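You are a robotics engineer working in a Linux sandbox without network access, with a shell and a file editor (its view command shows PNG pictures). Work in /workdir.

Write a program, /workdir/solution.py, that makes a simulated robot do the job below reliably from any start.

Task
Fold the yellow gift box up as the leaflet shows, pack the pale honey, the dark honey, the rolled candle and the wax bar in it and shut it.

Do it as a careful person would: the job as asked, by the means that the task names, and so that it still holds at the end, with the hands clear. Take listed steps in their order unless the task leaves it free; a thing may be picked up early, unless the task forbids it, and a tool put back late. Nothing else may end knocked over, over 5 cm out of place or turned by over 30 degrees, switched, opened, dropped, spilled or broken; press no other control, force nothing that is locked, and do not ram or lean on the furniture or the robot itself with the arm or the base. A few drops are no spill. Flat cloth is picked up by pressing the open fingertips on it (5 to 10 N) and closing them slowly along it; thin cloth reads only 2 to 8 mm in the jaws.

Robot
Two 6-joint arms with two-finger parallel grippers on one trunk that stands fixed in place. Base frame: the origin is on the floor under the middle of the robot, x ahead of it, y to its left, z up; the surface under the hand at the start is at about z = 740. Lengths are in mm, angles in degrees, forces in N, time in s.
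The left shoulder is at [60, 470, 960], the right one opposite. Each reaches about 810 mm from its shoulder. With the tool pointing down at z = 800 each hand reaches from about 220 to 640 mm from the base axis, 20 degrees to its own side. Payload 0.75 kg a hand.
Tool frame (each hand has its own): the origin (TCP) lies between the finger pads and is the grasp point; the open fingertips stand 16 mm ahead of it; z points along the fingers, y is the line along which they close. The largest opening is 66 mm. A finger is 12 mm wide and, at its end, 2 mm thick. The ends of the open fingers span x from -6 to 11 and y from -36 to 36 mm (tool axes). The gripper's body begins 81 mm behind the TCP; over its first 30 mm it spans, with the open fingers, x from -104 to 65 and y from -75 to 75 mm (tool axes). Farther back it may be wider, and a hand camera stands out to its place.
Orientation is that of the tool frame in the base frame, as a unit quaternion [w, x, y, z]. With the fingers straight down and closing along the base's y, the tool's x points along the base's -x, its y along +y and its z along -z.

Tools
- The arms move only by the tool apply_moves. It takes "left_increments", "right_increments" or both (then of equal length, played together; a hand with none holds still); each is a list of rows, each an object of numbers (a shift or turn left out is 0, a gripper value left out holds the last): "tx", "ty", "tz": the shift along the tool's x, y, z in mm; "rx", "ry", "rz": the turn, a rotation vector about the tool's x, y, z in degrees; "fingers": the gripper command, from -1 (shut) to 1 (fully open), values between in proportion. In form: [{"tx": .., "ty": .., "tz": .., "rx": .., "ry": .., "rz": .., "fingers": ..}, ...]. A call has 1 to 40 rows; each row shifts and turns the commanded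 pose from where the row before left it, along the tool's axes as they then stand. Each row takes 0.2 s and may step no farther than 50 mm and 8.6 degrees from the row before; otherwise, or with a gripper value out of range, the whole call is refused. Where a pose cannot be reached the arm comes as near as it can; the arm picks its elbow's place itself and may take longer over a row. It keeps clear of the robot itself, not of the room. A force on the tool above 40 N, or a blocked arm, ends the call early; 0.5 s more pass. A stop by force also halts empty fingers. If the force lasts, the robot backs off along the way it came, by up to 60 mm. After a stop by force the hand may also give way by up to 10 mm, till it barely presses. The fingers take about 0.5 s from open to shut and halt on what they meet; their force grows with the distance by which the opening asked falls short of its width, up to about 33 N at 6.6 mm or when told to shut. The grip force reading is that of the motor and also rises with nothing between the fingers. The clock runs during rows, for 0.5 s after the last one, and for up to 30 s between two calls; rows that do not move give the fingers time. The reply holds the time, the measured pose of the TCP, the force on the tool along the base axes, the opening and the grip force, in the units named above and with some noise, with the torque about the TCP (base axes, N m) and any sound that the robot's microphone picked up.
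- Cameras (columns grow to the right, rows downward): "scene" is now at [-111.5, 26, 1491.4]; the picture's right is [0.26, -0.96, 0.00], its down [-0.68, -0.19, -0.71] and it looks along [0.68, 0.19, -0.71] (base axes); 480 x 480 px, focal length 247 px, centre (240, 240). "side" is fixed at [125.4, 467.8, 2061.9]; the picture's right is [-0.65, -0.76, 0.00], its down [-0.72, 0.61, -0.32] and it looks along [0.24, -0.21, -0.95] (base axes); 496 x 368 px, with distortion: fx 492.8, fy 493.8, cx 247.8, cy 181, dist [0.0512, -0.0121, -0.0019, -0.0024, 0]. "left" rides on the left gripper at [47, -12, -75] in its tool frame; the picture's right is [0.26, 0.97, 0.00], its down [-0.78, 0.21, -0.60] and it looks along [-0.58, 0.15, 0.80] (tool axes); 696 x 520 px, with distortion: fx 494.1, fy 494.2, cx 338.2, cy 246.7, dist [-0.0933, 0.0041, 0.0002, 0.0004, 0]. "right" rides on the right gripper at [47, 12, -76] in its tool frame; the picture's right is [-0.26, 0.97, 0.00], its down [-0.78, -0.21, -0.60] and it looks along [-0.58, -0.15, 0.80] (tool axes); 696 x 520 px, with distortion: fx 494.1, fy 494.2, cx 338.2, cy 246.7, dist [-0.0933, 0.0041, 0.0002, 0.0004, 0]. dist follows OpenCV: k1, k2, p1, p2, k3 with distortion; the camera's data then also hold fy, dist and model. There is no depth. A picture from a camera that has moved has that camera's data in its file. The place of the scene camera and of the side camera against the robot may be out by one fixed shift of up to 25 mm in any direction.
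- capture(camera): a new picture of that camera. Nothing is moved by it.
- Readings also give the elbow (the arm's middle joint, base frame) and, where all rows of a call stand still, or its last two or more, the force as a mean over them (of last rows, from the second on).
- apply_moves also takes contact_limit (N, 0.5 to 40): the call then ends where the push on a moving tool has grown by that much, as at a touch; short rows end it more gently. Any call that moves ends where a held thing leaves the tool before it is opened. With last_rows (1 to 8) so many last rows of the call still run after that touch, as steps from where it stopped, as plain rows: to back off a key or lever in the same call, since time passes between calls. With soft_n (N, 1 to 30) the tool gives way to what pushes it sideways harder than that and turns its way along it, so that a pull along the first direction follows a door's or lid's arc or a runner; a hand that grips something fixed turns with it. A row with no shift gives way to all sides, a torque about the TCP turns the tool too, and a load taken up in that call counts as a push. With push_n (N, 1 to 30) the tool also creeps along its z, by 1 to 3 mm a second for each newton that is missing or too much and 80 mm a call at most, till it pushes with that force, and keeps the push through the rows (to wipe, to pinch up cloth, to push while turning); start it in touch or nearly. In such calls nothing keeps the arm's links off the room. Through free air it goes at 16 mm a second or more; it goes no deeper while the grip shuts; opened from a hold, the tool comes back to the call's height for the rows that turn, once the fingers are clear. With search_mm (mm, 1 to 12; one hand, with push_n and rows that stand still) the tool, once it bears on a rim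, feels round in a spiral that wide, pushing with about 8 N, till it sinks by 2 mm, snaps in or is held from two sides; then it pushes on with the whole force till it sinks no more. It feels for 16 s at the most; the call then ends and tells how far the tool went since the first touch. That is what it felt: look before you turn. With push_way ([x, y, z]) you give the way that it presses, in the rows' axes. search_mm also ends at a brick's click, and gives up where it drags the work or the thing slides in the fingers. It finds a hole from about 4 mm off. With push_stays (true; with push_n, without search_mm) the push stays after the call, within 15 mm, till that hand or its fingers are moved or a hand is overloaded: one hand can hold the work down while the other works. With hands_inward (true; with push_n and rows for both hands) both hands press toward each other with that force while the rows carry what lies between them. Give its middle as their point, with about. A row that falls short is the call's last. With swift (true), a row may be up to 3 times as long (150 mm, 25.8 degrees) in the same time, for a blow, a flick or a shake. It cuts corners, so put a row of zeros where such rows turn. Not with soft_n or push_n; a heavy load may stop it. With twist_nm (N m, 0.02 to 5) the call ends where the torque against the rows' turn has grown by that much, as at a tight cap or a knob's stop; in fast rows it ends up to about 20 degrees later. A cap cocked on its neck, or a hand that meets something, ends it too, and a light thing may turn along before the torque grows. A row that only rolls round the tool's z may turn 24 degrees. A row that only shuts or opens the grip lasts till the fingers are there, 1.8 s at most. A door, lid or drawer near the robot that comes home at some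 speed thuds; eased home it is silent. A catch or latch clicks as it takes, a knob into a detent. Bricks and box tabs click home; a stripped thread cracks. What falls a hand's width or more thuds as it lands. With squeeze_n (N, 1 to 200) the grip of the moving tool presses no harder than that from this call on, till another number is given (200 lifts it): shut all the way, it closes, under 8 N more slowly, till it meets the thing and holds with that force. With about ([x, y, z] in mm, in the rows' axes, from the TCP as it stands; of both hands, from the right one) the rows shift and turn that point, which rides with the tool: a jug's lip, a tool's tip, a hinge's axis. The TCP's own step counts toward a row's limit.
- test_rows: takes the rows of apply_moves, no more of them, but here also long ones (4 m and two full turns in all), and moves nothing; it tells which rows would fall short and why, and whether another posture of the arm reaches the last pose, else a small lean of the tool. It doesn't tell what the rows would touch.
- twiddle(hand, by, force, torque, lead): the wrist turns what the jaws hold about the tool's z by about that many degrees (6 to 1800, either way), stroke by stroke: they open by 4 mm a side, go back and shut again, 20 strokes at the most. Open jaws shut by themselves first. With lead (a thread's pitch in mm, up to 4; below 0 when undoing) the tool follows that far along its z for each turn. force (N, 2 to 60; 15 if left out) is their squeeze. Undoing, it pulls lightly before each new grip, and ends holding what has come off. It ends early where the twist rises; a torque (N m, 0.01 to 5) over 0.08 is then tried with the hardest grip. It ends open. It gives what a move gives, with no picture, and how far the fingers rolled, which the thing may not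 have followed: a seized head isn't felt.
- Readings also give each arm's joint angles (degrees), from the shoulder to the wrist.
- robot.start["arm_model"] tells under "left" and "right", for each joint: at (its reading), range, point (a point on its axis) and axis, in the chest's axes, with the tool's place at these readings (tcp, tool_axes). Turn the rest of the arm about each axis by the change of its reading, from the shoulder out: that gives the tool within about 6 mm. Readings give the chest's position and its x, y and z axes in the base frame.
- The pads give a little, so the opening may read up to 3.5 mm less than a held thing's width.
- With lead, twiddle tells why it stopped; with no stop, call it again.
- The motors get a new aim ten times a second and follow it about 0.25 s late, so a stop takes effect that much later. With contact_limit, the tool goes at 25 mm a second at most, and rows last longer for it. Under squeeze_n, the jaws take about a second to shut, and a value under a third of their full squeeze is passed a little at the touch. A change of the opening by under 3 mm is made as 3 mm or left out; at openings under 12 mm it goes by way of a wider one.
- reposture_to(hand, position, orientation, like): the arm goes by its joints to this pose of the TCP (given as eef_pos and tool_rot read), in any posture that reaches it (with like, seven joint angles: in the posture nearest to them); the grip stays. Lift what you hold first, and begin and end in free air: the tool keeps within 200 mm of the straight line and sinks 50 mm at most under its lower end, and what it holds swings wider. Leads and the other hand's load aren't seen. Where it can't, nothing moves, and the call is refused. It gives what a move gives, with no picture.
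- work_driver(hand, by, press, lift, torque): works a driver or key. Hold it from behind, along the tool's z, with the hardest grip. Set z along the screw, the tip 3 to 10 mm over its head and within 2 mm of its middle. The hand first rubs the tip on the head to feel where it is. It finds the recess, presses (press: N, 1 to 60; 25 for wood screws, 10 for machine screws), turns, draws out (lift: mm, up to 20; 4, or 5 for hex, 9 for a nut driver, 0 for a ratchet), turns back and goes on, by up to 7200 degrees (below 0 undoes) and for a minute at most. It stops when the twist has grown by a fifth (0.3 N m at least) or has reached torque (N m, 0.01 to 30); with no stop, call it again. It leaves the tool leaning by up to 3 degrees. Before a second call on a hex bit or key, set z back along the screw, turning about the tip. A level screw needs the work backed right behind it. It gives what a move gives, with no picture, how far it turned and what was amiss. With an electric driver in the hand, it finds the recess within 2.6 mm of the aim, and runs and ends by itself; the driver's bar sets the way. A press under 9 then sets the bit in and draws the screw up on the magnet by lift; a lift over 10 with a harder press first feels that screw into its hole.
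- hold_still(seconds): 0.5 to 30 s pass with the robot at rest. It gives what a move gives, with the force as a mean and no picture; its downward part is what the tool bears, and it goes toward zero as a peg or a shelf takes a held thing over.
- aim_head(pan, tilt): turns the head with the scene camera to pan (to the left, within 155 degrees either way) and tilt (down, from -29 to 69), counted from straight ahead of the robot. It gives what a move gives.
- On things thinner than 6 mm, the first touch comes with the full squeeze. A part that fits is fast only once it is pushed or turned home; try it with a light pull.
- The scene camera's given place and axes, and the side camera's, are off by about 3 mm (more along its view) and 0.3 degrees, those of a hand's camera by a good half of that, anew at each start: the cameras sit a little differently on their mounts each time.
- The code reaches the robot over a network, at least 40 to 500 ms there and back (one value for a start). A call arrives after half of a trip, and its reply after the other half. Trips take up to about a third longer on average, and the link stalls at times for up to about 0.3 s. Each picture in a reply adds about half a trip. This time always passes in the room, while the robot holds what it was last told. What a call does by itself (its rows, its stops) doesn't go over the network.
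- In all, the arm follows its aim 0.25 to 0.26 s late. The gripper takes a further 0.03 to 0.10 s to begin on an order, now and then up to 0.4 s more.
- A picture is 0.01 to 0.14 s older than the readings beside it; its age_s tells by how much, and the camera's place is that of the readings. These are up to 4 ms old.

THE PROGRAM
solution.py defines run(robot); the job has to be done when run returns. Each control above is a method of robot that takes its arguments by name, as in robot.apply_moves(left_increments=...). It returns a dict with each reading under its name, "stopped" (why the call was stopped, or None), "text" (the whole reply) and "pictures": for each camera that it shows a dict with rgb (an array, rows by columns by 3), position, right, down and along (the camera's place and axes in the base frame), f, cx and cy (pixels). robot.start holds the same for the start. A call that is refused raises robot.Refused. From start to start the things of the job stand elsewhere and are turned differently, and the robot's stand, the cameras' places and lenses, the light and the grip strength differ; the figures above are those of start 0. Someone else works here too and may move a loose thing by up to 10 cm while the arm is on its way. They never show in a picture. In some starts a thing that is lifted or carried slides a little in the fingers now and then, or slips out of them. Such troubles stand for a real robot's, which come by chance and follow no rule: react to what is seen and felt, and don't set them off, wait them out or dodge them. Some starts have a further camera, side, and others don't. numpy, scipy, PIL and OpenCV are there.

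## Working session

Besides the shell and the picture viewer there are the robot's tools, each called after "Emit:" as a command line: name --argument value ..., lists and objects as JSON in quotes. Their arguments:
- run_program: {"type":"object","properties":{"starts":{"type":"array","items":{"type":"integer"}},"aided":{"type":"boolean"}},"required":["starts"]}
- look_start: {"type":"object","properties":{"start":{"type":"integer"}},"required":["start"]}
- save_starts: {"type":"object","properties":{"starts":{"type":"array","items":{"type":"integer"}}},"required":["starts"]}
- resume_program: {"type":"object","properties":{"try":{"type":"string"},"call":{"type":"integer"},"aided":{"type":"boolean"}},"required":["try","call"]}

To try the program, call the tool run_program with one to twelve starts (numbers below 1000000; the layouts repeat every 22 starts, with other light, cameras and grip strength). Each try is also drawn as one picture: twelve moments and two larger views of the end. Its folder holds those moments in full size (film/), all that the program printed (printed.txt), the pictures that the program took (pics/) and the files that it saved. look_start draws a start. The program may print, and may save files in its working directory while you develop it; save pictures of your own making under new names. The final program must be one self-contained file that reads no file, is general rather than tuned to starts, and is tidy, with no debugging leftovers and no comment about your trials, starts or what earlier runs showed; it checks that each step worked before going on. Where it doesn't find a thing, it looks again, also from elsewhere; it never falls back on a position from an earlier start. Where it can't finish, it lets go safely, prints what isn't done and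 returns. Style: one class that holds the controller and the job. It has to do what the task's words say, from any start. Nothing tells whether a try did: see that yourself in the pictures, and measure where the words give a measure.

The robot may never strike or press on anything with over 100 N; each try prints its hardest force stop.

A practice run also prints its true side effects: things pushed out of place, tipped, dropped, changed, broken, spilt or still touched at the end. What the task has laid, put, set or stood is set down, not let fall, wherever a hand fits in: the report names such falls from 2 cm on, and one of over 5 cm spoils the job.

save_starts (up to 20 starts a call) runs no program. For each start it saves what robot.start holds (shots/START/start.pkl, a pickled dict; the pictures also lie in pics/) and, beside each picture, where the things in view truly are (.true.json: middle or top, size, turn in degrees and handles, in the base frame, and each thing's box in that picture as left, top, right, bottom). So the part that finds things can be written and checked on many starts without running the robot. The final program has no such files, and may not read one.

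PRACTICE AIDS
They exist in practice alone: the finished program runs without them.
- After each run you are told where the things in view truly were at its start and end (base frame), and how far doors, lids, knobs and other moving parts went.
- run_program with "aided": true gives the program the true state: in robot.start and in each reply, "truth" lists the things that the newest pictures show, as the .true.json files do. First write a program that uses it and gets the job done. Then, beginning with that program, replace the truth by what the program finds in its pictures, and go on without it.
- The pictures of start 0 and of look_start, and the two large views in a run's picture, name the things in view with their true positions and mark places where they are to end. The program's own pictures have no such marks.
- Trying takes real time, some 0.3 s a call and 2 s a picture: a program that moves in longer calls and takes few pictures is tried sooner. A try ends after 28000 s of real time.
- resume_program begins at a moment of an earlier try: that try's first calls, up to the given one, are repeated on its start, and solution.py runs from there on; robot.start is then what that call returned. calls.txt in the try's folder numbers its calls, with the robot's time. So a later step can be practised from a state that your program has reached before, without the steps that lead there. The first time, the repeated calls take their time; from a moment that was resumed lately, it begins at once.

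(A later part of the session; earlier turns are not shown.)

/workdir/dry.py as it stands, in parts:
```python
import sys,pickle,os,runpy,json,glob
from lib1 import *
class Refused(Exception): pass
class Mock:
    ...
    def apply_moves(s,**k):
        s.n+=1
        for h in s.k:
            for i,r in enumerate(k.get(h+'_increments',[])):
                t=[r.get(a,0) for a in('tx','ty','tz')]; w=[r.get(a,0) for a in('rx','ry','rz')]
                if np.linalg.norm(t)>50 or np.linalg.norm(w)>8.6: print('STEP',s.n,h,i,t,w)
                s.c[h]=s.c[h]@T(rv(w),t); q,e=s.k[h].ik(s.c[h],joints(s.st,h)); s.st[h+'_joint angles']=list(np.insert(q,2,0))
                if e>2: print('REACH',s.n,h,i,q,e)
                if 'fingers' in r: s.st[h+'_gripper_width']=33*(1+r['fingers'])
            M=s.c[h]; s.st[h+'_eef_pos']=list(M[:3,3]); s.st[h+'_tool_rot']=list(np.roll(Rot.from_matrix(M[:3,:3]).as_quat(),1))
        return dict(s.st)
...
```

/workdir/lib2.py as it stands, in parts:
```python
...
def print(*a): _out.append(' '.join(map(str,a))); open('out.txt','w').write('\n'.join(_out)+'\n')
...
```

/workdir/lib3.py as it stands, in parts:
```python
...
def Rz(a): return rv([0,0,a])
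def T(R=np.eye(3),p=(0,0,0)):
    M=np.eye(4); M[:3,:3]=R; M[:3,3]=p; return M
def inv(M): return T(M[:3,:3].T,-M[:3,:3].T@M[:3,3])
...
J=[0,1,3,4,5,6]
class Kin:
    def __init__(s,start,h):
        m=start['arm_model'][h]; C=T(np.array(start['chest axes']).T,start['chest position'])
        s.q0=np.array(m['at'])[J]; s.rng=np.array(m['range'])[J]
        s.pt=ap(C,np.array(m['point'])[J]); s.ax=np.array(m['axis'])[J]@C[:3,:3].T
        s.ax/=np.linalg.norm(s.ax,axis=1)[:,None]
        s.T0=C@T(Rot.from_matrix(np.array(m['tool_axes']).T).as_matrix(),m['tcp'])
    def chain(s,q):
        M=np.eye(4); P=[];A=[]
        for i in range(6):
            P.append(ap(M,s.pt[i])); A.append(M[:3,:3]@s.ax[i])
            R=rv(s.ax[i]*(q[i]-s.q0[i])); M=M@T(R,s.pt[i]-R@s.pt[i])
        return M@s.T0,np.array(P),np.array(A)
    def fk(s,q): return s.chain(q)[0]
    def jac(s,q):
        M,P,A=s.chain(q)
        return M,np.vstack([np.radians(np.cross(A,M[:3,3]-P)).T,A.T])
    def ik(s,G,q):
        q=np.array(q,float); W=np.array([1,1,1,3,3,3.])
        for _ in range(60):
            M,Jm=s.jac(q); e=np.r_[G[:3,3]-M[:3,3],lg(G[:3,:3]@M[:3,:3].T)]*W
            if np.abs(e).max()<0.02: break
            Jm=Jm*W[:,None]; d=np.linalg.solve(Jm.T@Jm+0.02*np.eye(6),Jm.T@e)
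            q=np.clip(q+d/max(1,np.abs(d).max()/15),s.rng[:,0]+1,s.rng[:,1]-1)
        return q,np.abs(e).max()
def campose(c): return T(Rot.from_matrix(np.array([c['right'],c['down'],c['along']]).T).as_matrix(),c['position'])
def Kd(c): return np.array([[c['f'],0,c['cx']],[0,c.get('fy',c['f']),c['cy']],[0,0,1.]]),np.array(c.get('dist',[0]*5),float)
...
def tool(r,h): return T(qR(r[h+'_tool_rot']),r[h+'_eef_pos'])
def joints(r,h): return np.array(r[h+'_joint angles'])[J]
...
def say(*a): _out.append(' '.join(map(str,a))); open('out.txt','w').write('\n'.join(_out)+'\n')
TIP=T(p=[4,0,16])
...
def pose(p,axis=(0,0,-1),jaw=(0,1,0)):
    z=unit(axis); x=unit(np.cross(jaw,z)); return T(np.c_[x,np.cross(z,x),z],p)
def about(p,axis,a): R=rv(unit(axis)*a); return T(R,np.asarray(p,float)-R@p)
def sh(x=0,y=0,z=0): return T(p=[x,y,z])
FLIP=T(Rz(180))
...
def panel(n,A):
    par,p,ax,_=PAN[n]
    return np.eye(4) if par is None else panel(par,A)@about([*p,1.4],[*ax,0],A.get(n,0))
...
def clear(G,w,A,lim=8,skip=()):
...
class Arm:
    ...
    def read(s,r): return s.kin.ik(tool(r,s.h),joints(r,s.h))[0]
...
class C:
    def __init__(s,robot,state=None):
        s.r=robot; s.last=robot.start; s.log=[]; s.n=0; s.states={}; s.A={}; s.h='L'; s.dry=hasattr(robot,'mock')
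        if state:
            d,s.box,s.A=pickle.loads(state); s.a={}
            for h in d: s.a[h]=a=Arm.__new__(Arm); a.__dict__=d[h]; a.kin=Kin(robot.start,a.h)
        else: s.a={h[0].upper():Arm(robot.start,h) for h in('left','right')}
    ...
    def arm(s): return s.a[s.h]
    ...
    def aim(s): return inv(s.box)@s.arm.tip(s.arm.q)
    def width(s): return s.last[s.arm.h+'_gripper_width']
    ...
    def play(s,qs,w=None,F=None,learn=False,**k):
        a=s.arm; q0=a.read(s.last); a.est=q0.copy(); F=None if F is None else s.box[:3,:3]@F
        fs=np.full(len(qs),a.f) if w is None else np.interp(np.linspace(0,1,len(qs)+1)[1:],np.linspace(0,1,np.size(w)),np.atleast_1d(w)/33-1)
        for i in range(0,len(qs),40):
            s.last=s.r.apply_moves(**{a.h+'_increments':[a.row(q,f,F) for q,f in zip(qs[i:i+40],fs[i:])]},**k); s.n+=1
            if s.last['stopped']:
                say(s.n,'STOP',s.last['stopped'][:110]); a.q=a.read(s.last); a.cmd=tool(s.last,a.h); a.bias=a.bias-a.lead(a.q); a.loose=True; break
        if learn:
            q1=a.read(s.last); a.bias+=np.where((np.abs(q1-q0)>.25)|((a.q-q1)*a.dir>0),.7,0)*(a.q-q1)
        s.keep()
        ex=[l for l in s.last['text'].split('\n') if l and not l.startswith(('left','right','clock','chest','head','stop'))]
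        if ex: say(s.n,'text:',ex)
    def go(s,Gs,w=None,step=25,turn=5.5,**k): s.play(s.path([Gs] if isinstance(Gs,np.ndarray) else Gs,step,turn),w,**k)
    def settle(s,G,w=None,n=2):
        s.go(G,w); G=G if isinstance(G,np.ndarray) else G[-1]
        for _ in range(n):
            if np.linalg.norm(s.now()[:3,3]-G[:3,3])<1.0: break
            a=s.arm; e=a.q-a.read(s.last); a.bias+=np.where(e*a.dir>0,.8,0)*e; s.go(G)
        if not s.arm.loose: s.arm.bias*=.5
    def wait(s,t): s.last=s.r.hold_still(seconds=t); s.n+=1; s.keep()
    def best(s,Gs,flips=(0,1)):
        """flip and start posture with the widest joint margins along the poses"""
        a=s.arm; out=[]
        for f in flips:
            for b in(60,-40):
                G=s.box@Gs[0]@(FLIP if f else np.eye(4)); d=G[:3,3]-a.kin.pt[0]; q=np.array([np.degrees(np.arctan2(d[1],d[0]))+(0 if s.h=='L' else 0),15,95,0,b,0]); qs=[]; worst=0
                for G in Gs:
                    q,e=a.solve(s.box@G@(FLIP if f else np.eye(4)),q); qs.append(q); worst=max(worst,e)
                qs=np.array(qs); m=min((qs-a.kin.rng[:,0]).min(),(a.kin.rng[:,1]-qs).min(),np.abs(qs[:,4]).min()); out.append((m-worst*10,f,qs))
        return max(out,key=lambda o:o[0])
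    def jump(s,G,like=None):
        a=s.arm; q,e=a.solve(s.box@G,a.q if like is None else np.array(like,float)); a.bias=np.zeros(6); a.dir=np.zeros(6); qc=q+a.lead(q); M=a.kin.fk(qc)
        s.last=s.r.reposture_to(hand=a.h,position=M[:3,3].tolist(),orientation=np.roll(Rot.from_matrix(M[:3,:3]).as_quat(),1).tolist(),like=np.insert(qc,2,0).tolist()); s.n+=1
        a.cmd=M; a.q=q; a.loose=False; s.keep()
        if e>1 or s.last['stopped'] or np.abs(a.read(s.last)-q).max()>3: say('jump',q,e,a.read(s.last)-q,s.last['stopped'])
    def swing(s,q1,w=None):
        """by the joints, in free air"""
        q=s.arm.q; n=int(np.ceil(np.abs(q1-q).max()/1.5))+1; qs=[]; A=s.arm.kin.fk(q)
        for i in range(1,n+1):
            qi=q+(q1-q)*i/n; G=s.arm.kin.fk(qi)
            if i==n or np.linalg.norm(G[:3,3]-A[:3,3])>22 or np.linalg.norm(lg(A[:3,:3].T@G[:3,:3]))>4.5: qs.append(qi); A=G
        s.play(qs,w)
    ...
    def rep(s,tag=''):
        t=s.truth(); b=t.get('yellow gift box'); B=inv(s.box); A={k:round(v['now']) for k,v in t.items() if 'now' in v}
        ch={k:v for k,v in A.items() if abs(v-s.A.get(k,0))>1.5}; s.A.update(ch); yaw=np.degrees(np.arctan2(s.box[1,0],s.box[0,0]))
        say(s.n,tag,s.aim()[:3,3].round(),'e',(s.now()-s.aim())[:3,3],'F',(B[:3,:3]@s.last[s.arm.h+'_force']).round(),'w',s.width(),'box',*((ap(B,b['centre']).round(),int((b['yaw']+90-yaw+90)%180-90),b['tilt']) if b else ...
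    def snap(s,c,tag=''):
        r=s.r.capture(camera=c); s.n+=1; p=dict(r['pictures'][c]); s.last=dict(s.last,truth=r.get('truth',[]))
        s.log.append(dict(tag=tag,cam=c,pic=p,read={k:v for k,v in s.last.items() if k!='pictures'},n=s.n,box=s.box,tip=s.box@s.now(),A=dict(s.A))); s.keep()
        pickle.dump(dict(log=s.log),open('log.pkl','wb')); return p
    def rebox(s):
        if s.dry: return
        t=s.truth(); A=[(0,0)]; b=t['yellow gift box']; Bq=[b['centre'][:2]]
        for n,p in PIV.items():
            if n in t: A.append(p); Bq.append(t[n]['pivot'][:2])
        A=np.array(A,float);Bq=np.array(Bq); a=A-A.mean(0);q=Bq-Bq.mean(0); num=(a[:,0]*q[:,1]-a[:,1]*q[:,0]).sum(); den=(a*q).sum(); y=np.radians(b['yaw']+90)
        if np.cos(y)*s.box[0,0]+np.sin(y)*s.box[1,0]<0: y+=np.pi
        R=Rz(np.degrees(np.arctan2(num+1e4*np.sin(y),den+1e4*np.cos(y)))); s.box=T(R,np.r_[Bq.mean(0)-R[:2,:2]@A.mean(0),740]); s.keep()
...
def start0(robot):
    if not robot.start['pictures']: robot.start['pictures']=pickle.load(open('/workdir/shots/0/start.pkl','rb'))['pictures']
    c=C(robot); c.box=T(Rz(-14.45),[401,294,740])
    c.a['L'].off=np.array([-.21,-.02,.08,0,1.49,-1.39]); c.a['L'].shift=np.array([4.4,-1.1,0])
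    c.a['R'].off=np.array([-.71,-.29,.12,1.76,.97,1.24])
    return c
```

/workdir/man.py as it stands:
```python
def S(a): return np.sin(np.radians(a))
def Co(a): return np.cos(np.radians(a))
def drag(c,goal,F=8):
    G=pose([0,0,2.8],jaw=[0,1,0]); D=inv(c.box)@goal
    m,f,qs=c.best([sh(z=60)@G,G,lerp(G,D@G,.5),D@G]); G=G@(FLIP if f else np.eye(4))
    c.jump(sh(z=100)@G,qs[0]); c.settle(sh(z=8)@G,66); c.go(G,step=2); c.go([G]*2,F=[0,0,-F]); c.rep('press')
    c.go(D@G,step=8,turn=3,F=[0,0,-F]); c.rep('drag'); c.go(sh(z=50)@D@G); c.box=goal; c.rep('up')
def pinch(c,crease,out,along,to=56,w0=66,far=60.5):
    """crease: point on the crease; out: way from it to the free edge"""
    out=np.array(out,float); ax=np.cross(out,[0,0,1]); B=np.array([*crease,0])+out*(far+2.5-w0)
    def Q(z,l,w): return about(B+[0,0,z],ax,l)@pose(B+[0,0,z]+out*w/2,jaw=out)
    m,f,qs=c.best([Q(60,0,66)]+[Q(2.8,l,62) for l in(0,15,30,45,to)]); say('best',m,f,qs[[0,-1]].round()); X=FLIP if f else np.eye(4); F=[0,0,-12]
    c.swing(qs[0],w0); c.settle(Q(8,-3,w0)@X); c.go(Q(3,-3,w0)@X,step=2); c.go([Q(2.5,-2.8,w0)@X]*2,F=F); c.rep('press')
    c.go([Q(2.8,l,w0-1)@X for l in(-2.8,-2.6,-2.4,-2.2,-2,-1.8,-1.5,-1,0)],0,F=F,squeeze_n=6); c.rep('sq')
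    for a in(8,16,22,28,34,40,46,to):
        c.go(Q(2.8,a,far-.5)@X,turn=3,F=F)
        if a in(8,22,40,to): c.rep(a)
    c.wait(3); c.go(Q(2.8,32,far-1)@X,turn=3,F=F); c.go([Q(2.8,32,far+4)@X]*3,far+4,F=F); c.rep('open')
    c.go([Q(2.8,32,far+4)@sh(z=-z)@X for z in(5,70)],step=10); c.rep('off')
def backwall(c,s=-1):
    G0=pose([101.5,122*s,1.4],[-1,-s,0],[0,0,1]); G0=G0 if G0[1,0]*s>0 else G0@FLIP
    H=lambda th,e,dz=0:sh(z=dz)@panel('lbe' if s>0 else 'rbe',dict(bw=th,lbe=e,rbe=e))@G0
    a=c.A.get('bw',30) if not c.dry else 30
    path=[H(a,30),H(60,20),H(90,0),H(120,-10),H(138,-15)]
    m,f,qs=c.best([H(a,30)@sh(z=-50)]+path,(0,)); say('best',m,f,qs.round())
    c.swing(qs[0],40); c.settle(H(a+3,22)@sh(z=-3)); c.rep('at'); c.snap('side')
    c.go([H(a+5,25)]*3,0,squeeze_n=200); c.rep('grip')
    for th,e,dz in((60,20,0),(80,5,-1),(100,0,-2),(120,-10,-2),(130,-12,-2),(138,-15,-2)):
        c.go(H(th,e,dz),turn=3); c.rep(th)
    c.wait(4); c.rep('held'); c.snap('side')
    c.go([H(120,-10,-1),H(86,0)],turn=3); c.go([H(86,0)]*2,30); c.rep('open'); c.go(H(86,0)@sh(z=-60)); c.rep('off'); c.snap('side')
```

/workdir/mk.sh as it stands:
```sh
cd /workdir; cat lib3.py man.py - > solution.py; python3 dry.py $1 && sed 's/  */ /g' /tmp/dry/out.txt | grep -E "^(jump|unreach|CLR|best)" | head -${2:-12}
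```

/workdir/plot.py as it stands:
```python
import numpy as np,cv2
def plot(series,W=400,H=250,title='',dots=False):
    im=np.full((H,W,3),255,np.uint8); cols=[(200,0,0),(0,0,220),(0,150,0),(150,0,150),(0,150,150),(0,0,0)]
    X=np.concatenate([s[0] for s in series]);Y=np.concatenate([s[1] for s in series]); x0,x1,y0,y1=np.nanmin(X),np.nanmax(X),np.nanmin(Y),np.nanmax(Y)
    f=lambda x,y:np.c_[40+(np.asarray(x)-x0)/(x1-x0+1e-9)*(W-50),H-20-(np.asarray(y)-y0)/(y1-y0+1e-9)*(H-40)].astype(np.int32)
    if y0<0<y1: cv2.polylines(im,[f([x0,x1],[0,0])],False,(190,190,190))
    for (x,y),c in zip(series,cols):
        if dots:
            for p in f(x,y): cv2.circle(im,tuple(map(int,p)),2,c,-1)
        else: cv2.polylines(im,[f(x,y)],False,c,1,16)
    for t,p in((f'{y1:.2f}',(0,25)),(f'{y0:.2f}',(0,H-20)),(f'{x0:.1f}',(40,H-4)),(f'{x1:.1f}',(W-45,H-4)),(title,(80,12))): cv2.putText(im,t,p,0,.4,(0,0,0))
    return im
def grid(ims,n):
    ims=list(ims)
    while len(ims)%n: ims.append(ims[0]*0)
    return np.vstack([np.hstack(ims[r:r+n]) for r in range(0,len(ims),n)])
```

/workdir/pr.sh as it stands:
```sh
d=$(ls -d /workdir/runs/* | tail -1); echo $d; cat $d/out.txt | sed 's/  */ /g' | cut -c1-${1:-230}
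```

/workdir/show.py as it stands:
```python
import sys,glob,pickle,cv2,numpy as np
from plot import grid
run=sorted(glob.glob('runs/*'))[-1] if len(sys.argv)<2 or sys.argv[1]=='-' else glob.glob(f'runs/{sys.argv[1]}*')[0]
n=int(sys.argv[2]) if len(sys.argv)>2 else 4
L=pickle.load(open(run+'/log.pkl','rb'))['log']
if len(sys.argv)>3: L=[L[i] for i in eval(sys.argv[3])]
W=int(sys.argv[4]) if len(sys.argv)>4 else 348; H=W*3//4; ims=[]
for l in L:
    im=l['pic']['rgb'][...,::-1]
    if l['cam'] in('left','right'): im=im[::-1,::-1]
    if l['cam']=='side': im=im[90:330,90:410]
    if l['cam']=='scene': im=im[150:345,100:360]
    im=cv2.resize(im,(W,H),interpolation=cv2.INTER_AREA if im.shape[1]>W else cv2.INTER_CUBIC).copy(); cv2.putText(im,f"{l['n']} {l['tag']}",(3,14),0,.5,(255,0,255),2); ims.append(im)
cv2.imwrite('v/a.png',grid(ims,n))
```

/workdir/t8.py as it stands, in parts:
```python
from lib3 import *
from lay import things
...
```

```bash
cd /workdir; python3 - <<'E'
s=open('lib3.py').read()
a=s.index("class Kin:"); b=s.index("def campose")
new='''def ry(a): c,s=np.cos(np.radians(a)),np.sin(np.radians(a)); return np.array([[c,0,s],[0,1,0],[-s,0,c]])
def rz(a): c,s=np.cos(np.radians(a)),np.sin(np.radians(a)); return np.array([[c,-s,0],[s,c,0],[0,0,1]])
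class Kin:
    def __init__(s,start,h):
        m=start['arm_model'][h]; s.rng=np.array(m['range'])[J]; s.sg=-1 if h=='left' else 1
        s.o=np.array([60,-470*s.sg+.1,960.2]); s.up=np.array([59.55,0,300]); s.fore=300.; s.hand=199.8
    def chain(s,q):
        R1=rz(s.sg*q[0]); R2=R1@ry(q[1]); R3=R2@ry(q[2]); R4=R3@rz(s.sg*q[3]); R5=R4@ry(q[4]); R6=R5@rz(s.sg*q[5])
        e=s.o+R2@s.up; w=e+R3[:,2]*s.fore
        return T(R6,w+R6[:,2]*s.hand),np.array([s.o,s.o,e,e+R3[:,2]*200,w,w+R6[:,2]*105]),np.array([s.sg*R1[:,2],R1[:,1],R1[:,1],s.sg*R3[:,2],R4[:,1],s.sg*R6[:,2]])
    def fk(s,q): return s.chain(q)[0]
    def jac(s,q):
        M,P,A=s.chain(q)
        return M,np.vstack([np.radians(np.cross(A,M[:3,3]-P)).T,A.T])
    def ik(s,G,like,branch=(1,-1)):
        w=G[:3,3]-G[:3,2]*s.hand-s.o; r=np.hypot(w[0],w[1]); d=np.linalg.norm(w); u=np.linalg.norm(s.up); a0=np.degrees(np.arctan2(s.up[0],s.up[2]))
        ac=lambda c:np.degrees(np.arccos(np.clip(c,-1,1))); az=np.degrees(np.arctan2(w[1],w[0]))
        q2=np.degrees(np.arctan2(r,w[2]))-ac((u*u+d*d-s.fore**2)/(2*u*d))-a0; q3=180-ac((u*u+s.fore**2-d*d)/(2*u*s.fore))+a0
        R=(rz(az)@ry(q2+q3)).T@G[:3,:3]; out=[]
        for b in branch:
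            q4=np.degrees(np.arctan2(b*R[1,2],b*R[0,2])); q5=b*ac(R[2,2]); X=(rz(q4)@ry(q5)).T@R
            q=np.array([s.sg*az,q2,q3,s.sg*q4,q5,s.sg*np.degrees(np.arctan2(X[1,0],X[0,0]))]); q[[3,5]]+=360*np.round((np.asarray(like)-q)[[3,5]]/360); out.append(q)
        q=min(out,key=lambda q:np.abs(q-like).sum())
        return q,max(0,d-u-s.fore+3,(s.rng[:,0]-q).max(),(q-s.rng[:,1]).max())
'''
s=s[:a]+new+s[b:]
a=s.index("    def best(s"); b=s.index("    def jump(")
s=s[:a]+'''    def best(s,Gs,flips=(0,1)):
        """flip and start posture with the widest joint margins along the poses"""
        a=s.arm; out=[]
        for f in flips:
            for b in(1,-1):
                q=np.zeros(6); qs=[]
                for G in Gs:
                    G=T(p=-a.shift)@s.box@G@(FLIP if f else np.eye(4))@inv(TIP); q,e=a.kin.ik(G,q,(b,)); qs.append(q)
                qs=np.array(qs); m=min((qs-a.kin.rng[:,0]).min(),(a.kin.rng[:,1]-qs).min(),np.abs(qs[:,4]).min(),qs[:,2].min()-15); out.append((m-.01*np.abs(qs[:,3]).max(),f,qs-a.off))
        return max(out,key=lambda o:o[0])
'''+s[b:]
open('lib3.py','w').write(s)
d=open('dry.py').read().replace('from lib1','from lib3').replace("if e>2: print('REACH',s.n,h,i,q,e)","if e>0 and s.n!=s.seen: s.seen=s.n; print('REACH',s.n,h,i,q,round(e))").replace("mock=1","mock=1; seen=0"); open('dry.py','w').write(d)
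E
cat > t9.py <<'E'
from lib3 import *
exec(open('man.py').read())
st=pickle.load(open('shots/0/start.pkl','rb'))
class R: start=st
c=C(R); k=c.arm.kin; print(np.abs(k.fk(joints(st,'left'))-tool(st,'left')).max())
def Qp(crease,out):
    out=np.array(out,float); ax=np.cross(out,[0,0,1]); B=np.array([*crease,0])
    return [about(B,ax,l)@pose(B+out*33,jaw=out) for l in range(0,57,8)]
def bw(s):
    G0=pose([101.5,122*s,1.4],[-1,-s,0],[0,0,1]); G0=G0 if G0[1,0]*s>0 else G0@FLIP
    H=lambda th,e:panel('lbe' if s>0 else 'rbe',dict(bw=th,lbe=e,rbe=e))@G0
    return [H(33,30)@sh(z=-50),H(33,30),H(45,25),H(60,20),H(75,10),H(90,0),H(105,-5),H(120,-10),H(138,-15)]
fw=[panel('fw',dict(fw=a))@pose([-86,-35,1.4],[1,0,0],[0,0,1]) for a in range(38,140,10)]
M=dict(pinL=(Qp((53,104),(1,0,0)),(0,1)),bwL=(bw(1),(0,)),pinF=(Qp((-53,-40),(-1,0,0)),(0,1)),fw=(fw,(0,1)))
rho=range(-180,180,15); print('     ',' '.join(f'{p:4d}' for p in rho))
for n,(Gs,fl) in M.items():
    print(n)
    for r in(260,310,360,410):
        row=[]
        for p in rho:
            c.box=T(Rz(p),[60+r,470,740]); m,f,qs=c.best(Gs,fl); row.append(f'{int(m):3d}'+('-' if qs[0,4]<0 else ' ') if m>0 else '  . ')
        print(r,'  ',' '.join(row))
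E
python3 t9.py
```

```text
0.34703697883395535
      -180 -165 -150 -135 -120 -105  -90  -75  -60  -45  -30  -15    0   15   30   45   60   75   90  105  120  135  150  165
pinL
260     16   20   24   26   26   27   29   31   31   26   20   14    7    3    4    6    9   12   12   10    7    7    9   12 
310     21   23   22   20   21   22   24   26   29   30   23   16    8    1    3   10   13   17   18   15   14   13   15   18 
360     19   16   15   14   14   15   18   21   24   24   25   16    8    .    6   12   18   22   23   21   19   19   20   22 
410     11    8    6    5    6    7   10   14   15   15   16   18    8    .    7   16   22   27   29   27   25   24   19   15 
bwL
260      8-   3-   .    .    .    .    .    .    .    .    .    .    .    7-  15-  15-   3-   .    .    .    .    .   10-  14-
310     10-   2-   .    .    .    .    .    .    .    .    .    .    .    2-  12-  18-   5-   .    .    .    .    .   11-  18-
360      5-   .    .    .    .    .    .    .    .    .    .    .    .    .    9-  21-  11-   4-   3-   1-   .    .   14-  16-
410      .    .    .    .    .    .    .    .    .    .    .    .    .    .    4-  19-  19-  13-  12-  10-   0-   3-  19-  11-
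pinF
260      2    2    8   12   15   18   19   17   15   13   12   12   13   16   18   21   24   26   28   27   24   20   14    8 
310      3    2    8   15   20   23   24   23   20   19   18   18   19   21   24   25   27   28   30   32   29   23   16    9 
360      3    5   12   18   24   29   30   28   26   24   23   21   20   19   19   20   21   23   25   28   30   27   19   10 
410      3    4   13   22   29   31   28   25   22   20   17   14   13   12   12   13   14   17   20   23   24   23   21   12 
fw
260      6    6    9   15   20   25   26   26   23   15    5    .    .    7   19   24   30   32   29   25   21   17   14   11 
310      3    5    9   14   20   25   30   30   26   20   11    3    3   12   20   26   28   30   25   19   14    9    5    3 
360      .    .    .    6   13   20   27   32   28   23   14    4    2   11   19   20   22   25   20   13    5    .    .    . 
410      .    .    .    .    5   14   22   26   23   19   15    6    4    9   10   12   15   19   14    4    .    .    .    . 
```

```bash
cd /workdir; cat > t10.py <<'E'
exec(open('t9.py').read().split('M=dict')[0])
def table(n,Gs,fl,rs=(260,310,360,410),rho=range(-105,106,15)):
    print(n,' '*(3-len(n)),' '.join(f'{p:4d}' for p in rho))
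    for r in rs:
        row=[]
        for p in rho:
            c.box=T(Rz(p),[60+r,470,740]); m,f,qs=c.best(Gs,fl); row.append(f'{int(m):3d}'+('-' if qs[0,4]<0 else ' ') if m>0 else '  . ')
        print(r,'  ',' '.join(row))
if __name__=='__main__':
  for sg,P in((52,((33,40),(45,30),(60,25),(75,15),(90,0),(105,-10),(120,-20),(138,-25))),):
    G0=pose([101.5,124,1.4],[-Co(sg),-S(sg),0],[0,0,1]); G0=G0 if G0[1,0]<0 else G0@FLIP
    H=lambda th,e:panel('lbe',dict(bw=th,lbe=e,rbe=e))@G0
    for th,e in P: print(th,e,round(np.degrees(np.arccos(-H(th,e)[2,2]))),clear(H(th,e),3,dict(bw=th,lbe=e),15,('lbe',)))
    table('bwL',[H(*P[0])@sh(z=-50)]+[H(*p) for p in P],(0,))
E
python3 t10.py
```

```text
0.34703697883395535
33 40 41 {}
45 30 44 {}
60 25 46 {'cam/llw': 15}
75 15 50 {'cam/llw': 12}
90 0 52 {'cam/llw': 10}
105 -10 51 {'cam/llw': 11}
120 -20 48 {'cam/llw': 13}
138 -25 49 {}
bwL  -105  -90  -75  -60  -45  -30  -15    0   15   30   45   60   75   90  105
260     11    8    7    9   13   17   22   28   33   36   23   10    .    .    . 
310      .    .    .    .    .    2   13   21   29   35   27   13    0    .    . 
360      .    .    .    .    .    .    .   11   22   30   33   18    6    .    . 
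410      .    .    .    .    .    .    .    .   13   25   33   25   12    .    . 
```

```bash
cd /workdir; python3 - <<'E'
s=open('man.py').read()
a=s.index("def backwall")
s=s[:a]+'''def backwall(c,s=1):
    G0=pose([101.5,124*s,1.4],[-Co(52),-s*S(52),0],[0,0,1]); G0=G0 if G0[1,0]*s<0 else G0@FLIP
    H=lambda th,e,dz=0:sh(z=dz)@panel('lbe' if s>0 else 'rbe',dict(bw=th,lbe=e,rbe=e))@G0
    a=c.A.get('bw',30) if not c.dry else 30
    path=[H(a,30),H(60,25),H(90,0),H(120,-20),H(138,-25)]
    pre=sh(z=-8)@H(a+3,25)
    m,f,qs=c.best([sh(z=120)@pre@sh(z=-50)]+path,(0,)); say('best',m,f,qs[[0,-1]].round())
    c.go(sh(z=70)@c.aim()); c.swing(qs[0],44); c.settle([pre@sh(z=-50),pre]); c.rep('at'); c.snap('side')
    c.go([pre,H(a+3,25),H(a+5,27)],[44,20,0],squeeze_n=200); c.rep('grip')
    for th,e,dz in((60,22,0),(80,8,-1),(100,-5,-2),(120,-17,-2),(130,-20,-2),(138,-22,-2)):
        c.go(H(th,e,dz),turn=3); c.rep(th)
    c.wait(4); c.rep('held'); c.snap('side')
    c.go([H(120,-15,-1),H(86,0)],turn=3); c.go([H(86,0)]*2,30); c.rep('open'); c.go(H(86,0)@sh(z=-60)); c.rep('off'); c.snap('side')
'''
open('man.py','w').write(s)
E
./mk.sh <<'E'
def run(robot):
    c=start0(robot); c.snap('side')
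    drag(c,T(Rz(20),[385,330,740])); c.snap('side'); c.rep(); c.rebox()
    pinch(c,(56.5,-104),(1,0,0),(0,1,0)); c.rebox(); c.snap('side')
    backwall(c)
E
```

```text
dry ok 49
best 26.456561490289573 0 [[ 26. 37. 83. 0. 59. -43.]
best 30.946270577508738 0 [[-29. 24. 97. 40. 92. 120.]
```

Emit:
run_program --starts '[0]' --aided true

```text
start 0: the program ran to its end; ended at 100 s after 50 calls; force stops 0; side effects: none; picture: runs/025_start0/film.png
truly, at the start (base frame, mm): yellow gift box middle [401.0, 294.0, 741.0], turned -104.0 degrees; pale honey middle [479.0, -148.0, 767.0], turned 146.0 degrees; yellow gift box inside top [405.0, 293.0, 743.0], turned -104.0 degrees; dark honey middle [413.0, -103.0, 767.0], turned 146.0 degrees; rolled candle middle [536.0, -65.0, 765.0], turned 146.0 degrees; wax bar middle [469.0, -20.0, 758.0], turned -124.0 degrees; yellow gift box right outer wall middle [370.0, 173.0, 741.0], turned to -0.0 degrees (shut 90.0, open 0.0); yellow gift box right front ear middle [288.0, 204.0, 741.0], turned to -0.0 degrees (shut 90.0, open 0.0); honey gift fittings board middle [474.0, -84.0, 744.0], turned 146.0 degrees; yellow gift box right wall top middle [361.0, 139.0, 741.0], turned to 0.0 degrees (shut 90.0, open 0.0); yellow gift box front wall middle [316.0, 316.0, 741.0], turned to 0.0 degrees (shut 90.0, open 0.0); yellow gift box right back ear middle [456.0, 161.0, 741.0], turned to 0.0 degrees (shut 90.0, open 0.0); yellow gift box right inner wall middle [353.0, 106.0, 741.0], turned to 0.0 degrees (shut 90.0, open 0.0); yellow gift box back wall middle [486.0, 272.0, 741.0], turned to -0.0 degrees (shut 90.0, open 0.0); yellow gift box left front ear middle [345.0, 427.0, 741.0],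 turned to -0.0 degrees (shut 90.0, open 0.0); yellow gift box left outer wall middle [432.0, 415.0, 741.0], turned to -0.0 degrees (shut 90.0, open 0.0)
truly, at the end (base frame, mm): yellow gift box middle [351.0, 319.0, 742.0], turned -105.0 degrees; pale honey middle [479.0, -148.0, 767.0], turned 146.0 degrees; yellow gift box inside top [355.0, 318.0, 743.0], turned -105.0 degrees; dark honey middle [413.0, -103.0, 767.0], turned 146.0 degrees; rolled candle middle [536.0, -65.0, 765.0], turned 146.0 degrees; wax bar middle [469.0, -20.0, 758.0], turned -124.0 degrees; yellow gift box left inner wall middle [400.0, 507.0, 742.0], turned to 0.0 degrees (shut 90.0, open 0.0); yellow gift box left wall top middle [391.0, 473.0, 742.0], turned to 0.0 degrees (shut 90.0, open 0.0); yellow gift box left outer wall middle [383.0, 440.0, 742.0], turned to 0.0 degrees (shut 90.0, open 0.0); yellow gift box left front ear middle [296.0, 452.0, 742.0], turned to 0.0 degrees (shut 90.0, open 0.0); yellow gift box left back ear middle [464.0, 408.0, 742.0], turned to 0.0 degrees (shut 90.0, open 0.0); yellow gift box front wall middle [266.0, 341.0, 742.0], turned to 0.0 degrees (shut 90.0, open 0.0); yellow gift box left lid wing middle [547.0, 376.0, 742.0], turned to 0.1 degrees (shut 90.0, open 0.0); yellow gift box back wall middle [436.0, 296.0, 742.0], turned to -0.0 degrees (shut 90.0, open 0.0); yellow gift box lid middle [520.0, 275.0, 742.0], turned to 0.0 degrees (shut 90.0, open 0.0); honey gift fittings board middle [474.0, -84.0, 744.0], turned 146.0 degrees
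truly, parts that move: yellow gift box right outer wall turns from 90 (shut) to 0 (open) degrees: -0 at the start, -0 to -0 on the way, 0 at the end; yellow gift box right front ear turns from 90 (shut) to 0 (open) degrees: -0 at the start, -0 to -0 on the way, 0 at the end; yellow gift box right wall top turns from 90 (shut) to 0 (open) degrees: 0 at the start, 0 to 0 on the way, 0 at the end; yellow gift box front wall turns from 90 (shut) to 0 (open) degrees: 0 at the start, 0 to 0 on the way, 0 at the end; yellow gift box right back ear turns from 90 (shut) to 0 (open) degrees: 0 at the start, 0 to 0.1 on the way, 0.1 at the end; yellow gift box right inner wall turns from 90 (shut) to 0 (open) degrees: 0 at the start, 0 to 0 on the way, 0 at the end; yellow gift box back wall turns from 90 (shut) to 0 (open) degrees: -0 at the start, -0 to -0 on the way, -0 at the end; yellow gift box left front ear turns from 90 (shut) to 0 (open) degrees: -0 at the start, -0 to -0 on the way, 0 at the end
```

```bash
cd /workdir; ./pr.sh 200; python3 show.py - 3
```

```text
/workdir/runs/025_start0
7 press [0. 0. 3.] e [-0.5 0.2 -0.3] F [ 6. -1. 20.] w 66.1 box [ 0. -0. 1.] 0 0 
8 drag [-24. 31. 3.] e [ 0.4 -1.6 0.2] F [ 8. -3. 2.] w 65.7 box [-33. 20. 1.] 1 0 
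9 up [ 0. -0. 53.] e [ 1.3 -0.3 -1.3] F [ 0. -0. -5.] w 66.1 box [-13. -4. 2.] -33 0 
10 [ 0. -0. 53.] e [ 1.3 -0.3 -1.3] F [ 0. -0. -5.] w 66.1 box [-13. -4. 2.] -33 0 
best 26.456561490289573 0 [[ 26. 37. 83. 0. 59. -43.]
 [ 48. 39. 112. -91. 48. 57.]]
16 press [ 86. -104. 1.] e [-0.2 -0.4 2.8] F [-10. 9. 23.] w 65.0 box [-13. -4. 2.] -33 0 
17 sq [ 86. -104. 3.] e [1.7 1.7 0.2] F [ 5. -4. 9.] w 34.0 box [-22. -0. 2.] -33 0 
18 8 [ 83. -104. 7.] e [-4. 1.2 -3.5] F [ 3. -3. 3.] w 9.2 box [-21. -1. 2.] -33 0 
20 22 [ 81. -104. 14.] e [ -6.1 4.8 -10.6] F [ 5. -7. -1.] w 0.0 box [-22. 2. 2.] -33 0 
23 40 [ 76. -104. 22.] e [ -7.4 9.6 -16.5] F [ 1. -1. 3.] w 0.0 box [-23. 3. 2.] -33 0 
25 56 [ 70. -104. 28.] e [ -6.6 9.9 -16.2] F [ 1. -1. 2.] w 0.0 box [-23. 3. 2.] -33 0 
28 open [ 81. -104. 20.] e [1.5 3.6 0.5] F [2. 3. 3.] w 63.4 box [-34. 2. 2.] -35 0 
29 off [ 44. -104. 79.] e [-0.4 0.8 -1.6] F [ 4. -6. -5.] w 64.1 box [-36. 1. 2.] -35 0 
best 30.946270577508738 0 [[-29. 24. 97. 40. 92. 120.]
 [-29. 23. 144. 87. 46. -44.]]
36 at [ 86. 121. 30.] e [ 0.9 -0.5 0.9] F [ 6. -0. -6.] w 43.0 box [-36. 1. 2.] -35 0 
38 grip [ 85. 120. 40.] e [-0.3 -0.3 -0.9] F [ 7. 1. -5.] w 0.0 box [-36. 1. 2.] -35 0 
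39 60 [ 68. 122. 47.] e [ 0.2 0.3 -0.2] F [ 6. 0. -5.] w 0.0 box [-36. 1. 2.] -35 0 
40 80 [ 60. 124. 46.] e [-1.5 -1.4 -1.1] F [ 3. -1. 3.] w 0.0 box [-36. 1. 2.] -35 0 
41 100 [ 52. 124. 44.] e [-0.5 -0.3 -0.3] F [ 6. 1. -5.] w 0.0 box [-36. 1. 2.] -35 0 
42 120 [ 43. 123. 43.] e [-0.9 -0.5 -1. ] F [ 4. 1. -6.] w 0.0 box [-36. 1. 2.] -35 0 
43 130 [ 36. 122. 41.] e [-0.3 -0.1 -1.5] F [ 5. 1. -6.] w 0.0 box [-36. 1. 2.] -35 0 
44 138 [ 32. 122. 39.] e [-1.3 -0.5 -1.4] F [2. 0. 3.] w 0.0 box [-36. 1. 2.] -35 0 
45 held [ 32. 122. 39.] e [-1.3 -0.6 -1.5] F [ 2. -0. 3.] w 0.0 box [-36. 1. 2.] -35 0 
48 open [ 60. 124. 46.] e [ 0.7 0.4 -0. ] F [-0. -0. -6.] w 30.1 box [-36. 1. 2.] -35 0 
49 off [ 62. 171. 83.] e [ 1. -0.6 0.3] F [-1. -1. -7.] w 30.1 box [-36. 1. 2.] -35 0 
```

```bash
cd /workdir; sed -i "s/s.dry=hasattr(robot,'mock')/s.dry=type(robot).__name__=='Mock'/" lib3.py; cat > t11.py <<'E'
from t10 import *
P=((33,40),(45,30),(60,25),(75,15),(90,0),(105,-10),(120,-20),(130,-22),(138,-25))
def G0f(x,y,sg,up):
    G0=pose([101.5*x,124*y,1.4],[-x*Co(sg),-y*S(sg),0],[0,0,1]); return G0 if G0[1,0]*y*up<0 else G0@FLIP
for up in(1,-1):
  for th,e in P[-3:]:
    A=dict(bw=th,lbe=e,fw=83); print('back, front up',up,th,clear(panel('lbe',A)@G0f(1,1,52,up),3,A,15,('lbe',)))
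for y in(1,-1):
 for sg in(35,52):
  for up in(1,-1):
    n='lfe' if y>0 else 'rfe'; H=lambda th,e:panel(n,{'fw':th,n:e})@G0f(-1,y,sg,up)
    if y>0:
      for th,e in P[-1:]: A={'fw':th,n:e,'bw':83}; print('front, back up',sg,up,th,clear(H(th,e),3,A,15,(n,)))
    if sg==52: table(n,[H(*P[0])@sh(z=-50)]+[H(*p) for p in P],(0,),(310,360))
E
python3 t11.py
```

```text
0.34703697883395535
back, front up 1 120 {'cam/llw': 13}
back, front up 1 130 {'cam/llw': 14}
back, front up 1 138 {}
back, front up -1 120 {}
back, front up -1 130 {}
back, front up -1 138 {}
front, back up 35 1 138 {'cam/llw': 3}
front, back up 35 -1 138 {'mount/lid': 1, 'mount/llw': -1}
front, back up 52 1 138 {}
lfe  -105  -90  -75  -60  -45  -30  -15    0   15   30   45   60   75   90  105
310      .    .    .    4   11   17   24   30   32   18    3    .    .    .    0 
360      .    .    .    .    .    8   17   25   32   23    7    .    .    .    6 
front, back up 52 -1 138 {'mount/llw': -1}
lfe  -105  -90  -75  -60  -45  -30  -15    0   15   30   45   60   75   90  105
310      .    .    .    .    .    1-   9-  17-  24-  15-   1-   .    .    .    . 
360      .    .    .    .    .    .    3-  14-  25-  21-   6-   .    0-   2-   6-
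rfe  -105  -90  -75  -60  -45  -30  -15    0   15   30   45   60   75   90  105
310      0    .    .    .    3   18   32   30   24   17   11    4    .    .    . 
360      6    .    .    .    7   23   32   25   17    8    .    .    .    .    . 
rfe  -105  -90  -75  -60  -45  -30  -15    0   15   30   45   60   75   90  105
310      .    .    .    .    1-  15-  24-  17-   9-   1-   .    .    .    .    . 
360      6-   2-   0-   .    6-  21-  25-  14-   3-   .    .    .    .    .    . 
```

```bash
cd /workdir; python3 - <<'E'
s=open('man.py').read()
a=s.index("def pinch"); b=s.index("def backwall")
s=s[:a]+'''def need(c,k,lo,hi=999):
    if not c.dry and not lo<=c.A.get(k,0)<=hi: c.snap('side'); c.snap('left'); raise SystemExit(f'{k} {c.A.get(k,0)}')
def pinch(c,crease,out,to=58,w0=66,far=60.5,grip=False):
    """crease: point on the crease; out: way from it to the free edge"""
    out=np.array(out,float); ax=np.cross(out,[0,0,1]); B=np.array([*crease,0])+out*(far+2.5-w0)
    def Q0(z,l,w): return about(B+[0,0,z],ax,l)@pose(B+[0,0,z]+out*w/2,jaw=out)
    m,f,qs=c.best([Q0(70,0,66)]+[Q0(2.8,l,62) for l in range(0,to,5)]); say('best',round(m),f,qs[[0,-1]].round().tolist()); X=FLIP if f else np.eye(4); F=[0,0,-12]
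    Q=lambda *a:Q0(*a)@X
    c.swing(qs[0],w0); c.settle(Q(8,-3,w0)); c.go(Q(3,-3,w0),step=2); c.go([Q(2.5,-2.8,w0)]*2,F=F); c.rep('press')
    c.go([Q(2.8,l,w0-1) for l in(-2.8,-2.6,-2.4,-2.2,-2,-1.8,-1.5,-1,0)],0,F=F,squeeze_n=6); c.rep('sq')
    for a in(8,16,22,28,34,40,46,52,to):
        c.go(Q(2.8,a,far-.5),turn=3,F=F)
        if a in(22,to): c.rep(a)
    c.wait(3); c.go(Q(2.8,32,far-1),turn=3,F=F); c.go([Q(2.8,32,far+4)]*3,far+4,F=F); c.rep('open')
    if not grip: c.go([Q(2.8,32,far+4)@sh(z=-z) for z in(5,70)],step=10); c.rep('off'); return
    c.go(Q(2.8,0,far+4),F=F); c.rep('back')
    for w in(56,50,44,34,20,3):
        c.go([Q(2.8,0,w)]*2,w,F=F,squeeze_n=8); c.rep(w)
    return Q
'''+s[b:]
open('man.py','w').write(s)
E
./mk.sh <<'E'
def run(robot):
    c=start0(robot); c.snap('side'); c.jump(c.aim())
    pinch(c,(56.5,-104),(1,0,0)); c.snap('side'); c.rep(); need(c,'bw',20); c.rebox()
    pinch(c,(-56.5,-40),(-1,0,0),far=63,grip=True); c.snap('side'); c.rep()
E
```

```text
dry ok 49
best 16 0 [[38.0, 37.0, 80.0, 0.0, 61.0, -66.0], [51.0, 35.0, 124.0, -130.0, 38.0, 72.0]]
best 18 0 [[38.0, 9.0, 129.0, 0.0, 41.0, 115.0], [29.0, 52.0, 82.0, 12.0, 98.0, 102.0]]
```

Emit:
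run_program --starts '[0]' --aided true

```text
start 0: the program crashed; ended at 45 s after 24 calls; force stops 0; side effects: none; picture: runs/026_start0/film.png
truly, at the start (base frame, mm): yellow gift box middle [401.0, 294.0, 741.0], turned -104.0 degrees; pale honey middle [479.0, -148.0, 767.0], turned 146.0 degrees; yellow gift box inside top [405.0, 293.0, 743.0], turned -104.0 degrees; dark honey middle [413.0, -103.0, 767.0], turned 146.0 degrees; rolled candle middle [536.0, -65.0, 765.0], turned 146.0 degrees; wax bar middle [469.0, -20.0, 758.0], turned -124.0 degrees; yellow gift box right outer wall middle [370.0, 173.0, 741.0], turned to -0.0 degrees (shut 90.0, open 0.0); yellow gift box right front ear middle [288.0, 204.0, 741.0], turned to -0.0 degrees (shut 90.0, open 0.0); honey gift fittings board middle [474.0, -84.0, 744.0], turned 146.0 degrees; yellow gift box right wall top middle [361.0, 139.0, 741.0], turned to 0.0 degrees (shut 90.0, open 0.0); yellow gift box front wall middle [316.0, 316.0, 741.0], turned to 0.0 degrees (shut 90.0, open 0.0); yellow gift box right back ear middle [456.0, 161.0, 741.0], turned to 0.0 degrees (shut 90.0, open 0.0); yellow gift box right inner wall middle [353.0, 106.0, 741.0], turned to 0.0 degrees (shut 90.0, open 0.0); yellow gift box back wall middle [486.0, 272.0, 741.0], turned to -0.0 degrees (shut 90.0, open 0.0); yellow gift box left front ear middle [345.0, 427.0, 741.0], turned to -0.0 degrees (shut 90.0, open 0.0); yellow gift box left outer wall middle [432.0, 415.0, 741.0], turned to -0.0 degrees (shut 90.0, open 0.0)
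truly, at the end (base frame, mm): yellow gift box middle [391.0, 297.0, 741.0], turned -106.0 degrees; pale honey middle [479.0, -148.0, 767.0], turned 146.0 degrees; yellow gift box inside top [394.0, 296.0, 743.0], turned -106.0 degrees; dark honey middle [413.0, -103.0, 767.0], turned 146.0 degrees; rolled candle middle [536.0, -65.0, 765.0], turned 146.0 degrees; wax bar middle [469.0, -20.0, 758.0], turned -124.0 degrees; yellow gift box right back ear middle [443.0, 163.0, 742.0], turned to 0.0 degrees (shut 90.0, open 0.0); yellow gift box right outer wall middle [357.0, 176.0, 742.0], turned to 0.0 degrees (shut 90.0, open 0.0); yellow gift box right wall top middle [347.0, 143.0, 742.0], turned to 0.1 degrees (shut 90.0, open 0.0); yellow gift box right inner wall middle [338.0, 110.0, 742.0], turned to 0.0 degrees (shut 90.0, open 0.0); yellow gift box back wall middle [475.0, 273.0, 742.0], turned to 0.0 degrees (shut 90.0, open 0.0); yellow gift box right lid wing middle [530.0, 148.0, 742.0], turned to 0.0 degrees (shut 90.0, open 0.0); yellow gift box right front ear middle [276.0, 210.0, 742.0], turned to 0.0 degrees (shut 90.0, open 0.0); yellow gift box lid middle [559.0, 250.0, 742.0], turned to -0.0 degrees (shut 90.0, open 0.0); yellow gift box front wall middle [306.0, 321.0, 742.0], turned to 0.1 degrees (shut 90.0, open 0.0); yellow gift box left back ear middle [505.0, 384.0, 742.0], turned to 0.0 degrees (shut 90.0, open 0.0)
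truly, parts that move: yellow gift box right outer wall turns from 90 (shut) to 0 (open) degrees: -0 at the start, -0 to -0 on the way, 0 at the end; yellow gift box right front ear turns from 90 (shut) to 0 (open) degrees: -0 at the start, -0 to -0 on the way, 0 at the end; yellow gift box right wall top turns from 90 (shut) to 0 (open) degrees: 0 at the start, 0 to 0.1 on the way, 0.1 at the end; yellow gift box front wall turns from 90 (shut) to 0 (open) degrees: 0 at the start, 0 to 0.1 on the way, 0.1 at the end; yellow gift box right back ear turns from 90 (shut) to 0 (open) degrees: 0 at the start, 0 to 6 on the way, 0 at the end; yellow gift box right inner wall turns from 90 (shut) to 0 (open) degrees: 0 at the start, 0 to 0 on the way, 0 at the end; yellow gift box back wall turns from 90 (shut) to 0 (open) degrees: -0 at the start, -0 to 9 on the way, 0 at the end; yellow gift box left front ear turns from 90 (shut) to 0 (open) degrees: -0 at the start, -0 to -0 on the way, -0 at the end
bw 0
```

```bash
cd /workdir; ./pr.sh 200; python3 show.py - 3
```

```text
/workdir/runs/026_start0
best 16 0 [[38.0, 37.0, 80.0, 0.0, 61.0, -66.0], [51.0, 35.0, 124.0, -130.0, 38.0, 72.0]]
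7 press [ 86. -104. 1.] e [1.4 0.2 0.4] F [13. -5. 3.] w 66.1 box [ 0. -0. 1.] 0 0 
8 sq [ 86. -104. 3.] e [-0.1 0.5 -0.1] F [12. -4. 6.] w 59.0 box [-2. 0. 2.] 0 0 bw=2
11 22 [ 81. -104. 14.] e [-6.8 1.7 -7.3] F [ 5. -3. 2.] w 16.9 box [-1. -0. 2.] 1 0 bw=0
17 58 [ 69. -104. 28.] e [ -9.5 4.8 -15.7] F [-1. -1. 7.] w 0.0 box [-1. -0. 2.] 1 0 
20 open [ 81. -104. 20.] e [1.7 3.1 0.4] F [2. 1. 3.] w 63.7 box [-10. 0. 2.] 0 0 
21 off [ 44. -104. 79.] e [-0.3 -0.8 -1.4] F [ 7. -3. -5.] w 64.6 box [-10. 0. 1.] -1 0 
22 [ 44. -104. 79.] e [-0.3 -0.8 -1.4] F [ 7. -3. -5.] w 64.6 box [-10. 0. 1.] -1 0 
```

```bash
cd /workdir; python3 - <<'E'
s=open('lib3.py').read()
s=s.replace("a.est=q0.copy(); F=None if F is None else s.box[:3,:3]@F","a.est=(q0 if F is None else a.q).copy(); F=None if F is None else s.box[:3,:3]@F")
s=s.replace("    def wait(s,t)","""    def press(s,F,**k):
        a=s.arm; a.dir=np.sign(a.kin.jac(a.q)[1][:3].T@s.box[:3,:3]@F)*[0,1,1,0,0,0]; s.play([a.q]*2,F=F,**k)
    def wait(s,t)""")
s=s.replace("a.read(s.last); a.cmd=tool(s.last,a.h); a.bias","a.read(s.last); a.cmd=tool(s.last,a.h); a.bias")
open('lib3.py','w').write(s)
s=open('man.py').read()
s=s.replace("c.go(Q(3,-3,w0),step=2); c.go([Q(2.5,-2.8,w0)]*2,F=F); c.rep('press')","c.go(Q(2.6,-2.8,w0),step=2); c.rep('land'); c.press(F); c.rep('press')").replace("raise SystemExit(f'{k} {c.A.get(k,0)}')","raise Halt(f'{k} {c.A.get(k,0)}')")
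s=s.replace("        if a in(22,to): c.rep(a)\n","        if a in(8,22,to): c.rep(a)\n        if c.width()<50 and not c.dry: c.rep('lost'); raise Halt\n").replace("F=[0,0,-12]","F=[0,0,-10]")
s="class Halt(Exception): pass\ndef run(robot):\n    try: job(robot)\n    except Halt as e: say('HALT',e)\n"+s
open('man.py','w').write(s)
E
./mk.sh <<'E'
def job(robot):
    c=start0(robot); c.snap('side'); c.jump(c.aim())
    pinch(c,(56.5,-104),(1,0,0)); c.snap('side'); c.rep(); need(c,'bw',20); c.rebox()
    pinch(c,(-56.5,-40),(-1,0,0),far=63,grip=True); c.snap('side'); c.rep()
E
```

```text
dry ok 49
best 16 0 [[38.0, 37.0, 80.0, 0.0, 61.0, -66.0], [51.0, 35.0, 124.0, -130.0, 38.0, 72.0]]
best 18 0 [[38.0, 9.0, 129.0, 0.0, 41.0, 115.0], [29.0, 52.0, 82.0, 12.0, 98.0, 102.0]]
```

Emit:
resume_program --try "026_start0" --call 0 --aided true

```text
refused: call: 1 to 24 in that try
```

```bash
cd /workdir; ./pr.sh 200; python3 show.py - 3
```

```text
/workdir/runs/026_start0
best 16 0 [[38.0, 37.0, 80.0, 0.0, 61.0, -66.0], [51.0, 35.0, 124.0, -130.0, 38.0, 72.0]]
7 press [ 86. -104. 1.] e [1.4 0.2 0.4] F [13. -5. 3.] w 66.1 box [ 0. -0. 1.] 0 0 
8 sq [ 86. -104. 3.] e [-0.1 0.5 -0.1] F [12. -4. 6.] w 59.0 box [-2. 0. 2.] 0 0 bw=2
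11 22 [ 81. -104. 14.] e [-6.8 1.7 -7.3] F [ 5. -3. 2.] w 16.9 box [-1. -0. 2.] 1 0 bw=0
17 58 [ 69. -104. 28.] e [ -9.5 4.8 -15.7] F [-1. -1. 7.] w 0.0 box [-1. -0. 2.] 1 0 
20 open [ 81. -104. 20.] e [1.7 3.1 0.4] F [2. 1. 3.] w 63.7 box [-10. 0. 2.] 0 0 
21 off [ 44. -104. 79.] e [-0.3 -0.8 -1.4] F [ 7. -3. -5.] w 64.6 box [-10. 0. 1.] -1 0 
22 [ 44. -104. 79.] e [-0.3 -0.8 -1.4] F [ 7. -3. -5.] w 64.6 box [-10. 0. 1.] -1 0 
```

```bash
cd /workdir; sed -i 's/^    c=start0(robot); c.snap(.side.); c.jump/    c=start0(robot); c.jump/' solution.py; tail -4 solution.py
```

```text
def job(robot):
    c=start0(robot); c.jump(c.aim())
    pinch(c,(56.5,-104),(1,0,0)); c.snap('side'); c.rep(); need(c,'bw',20); c.rebox()
    pinch(c,(-56.5,-40),(-1,0,0),far=63,grip=True); c.snap('side'); c.rep()
```

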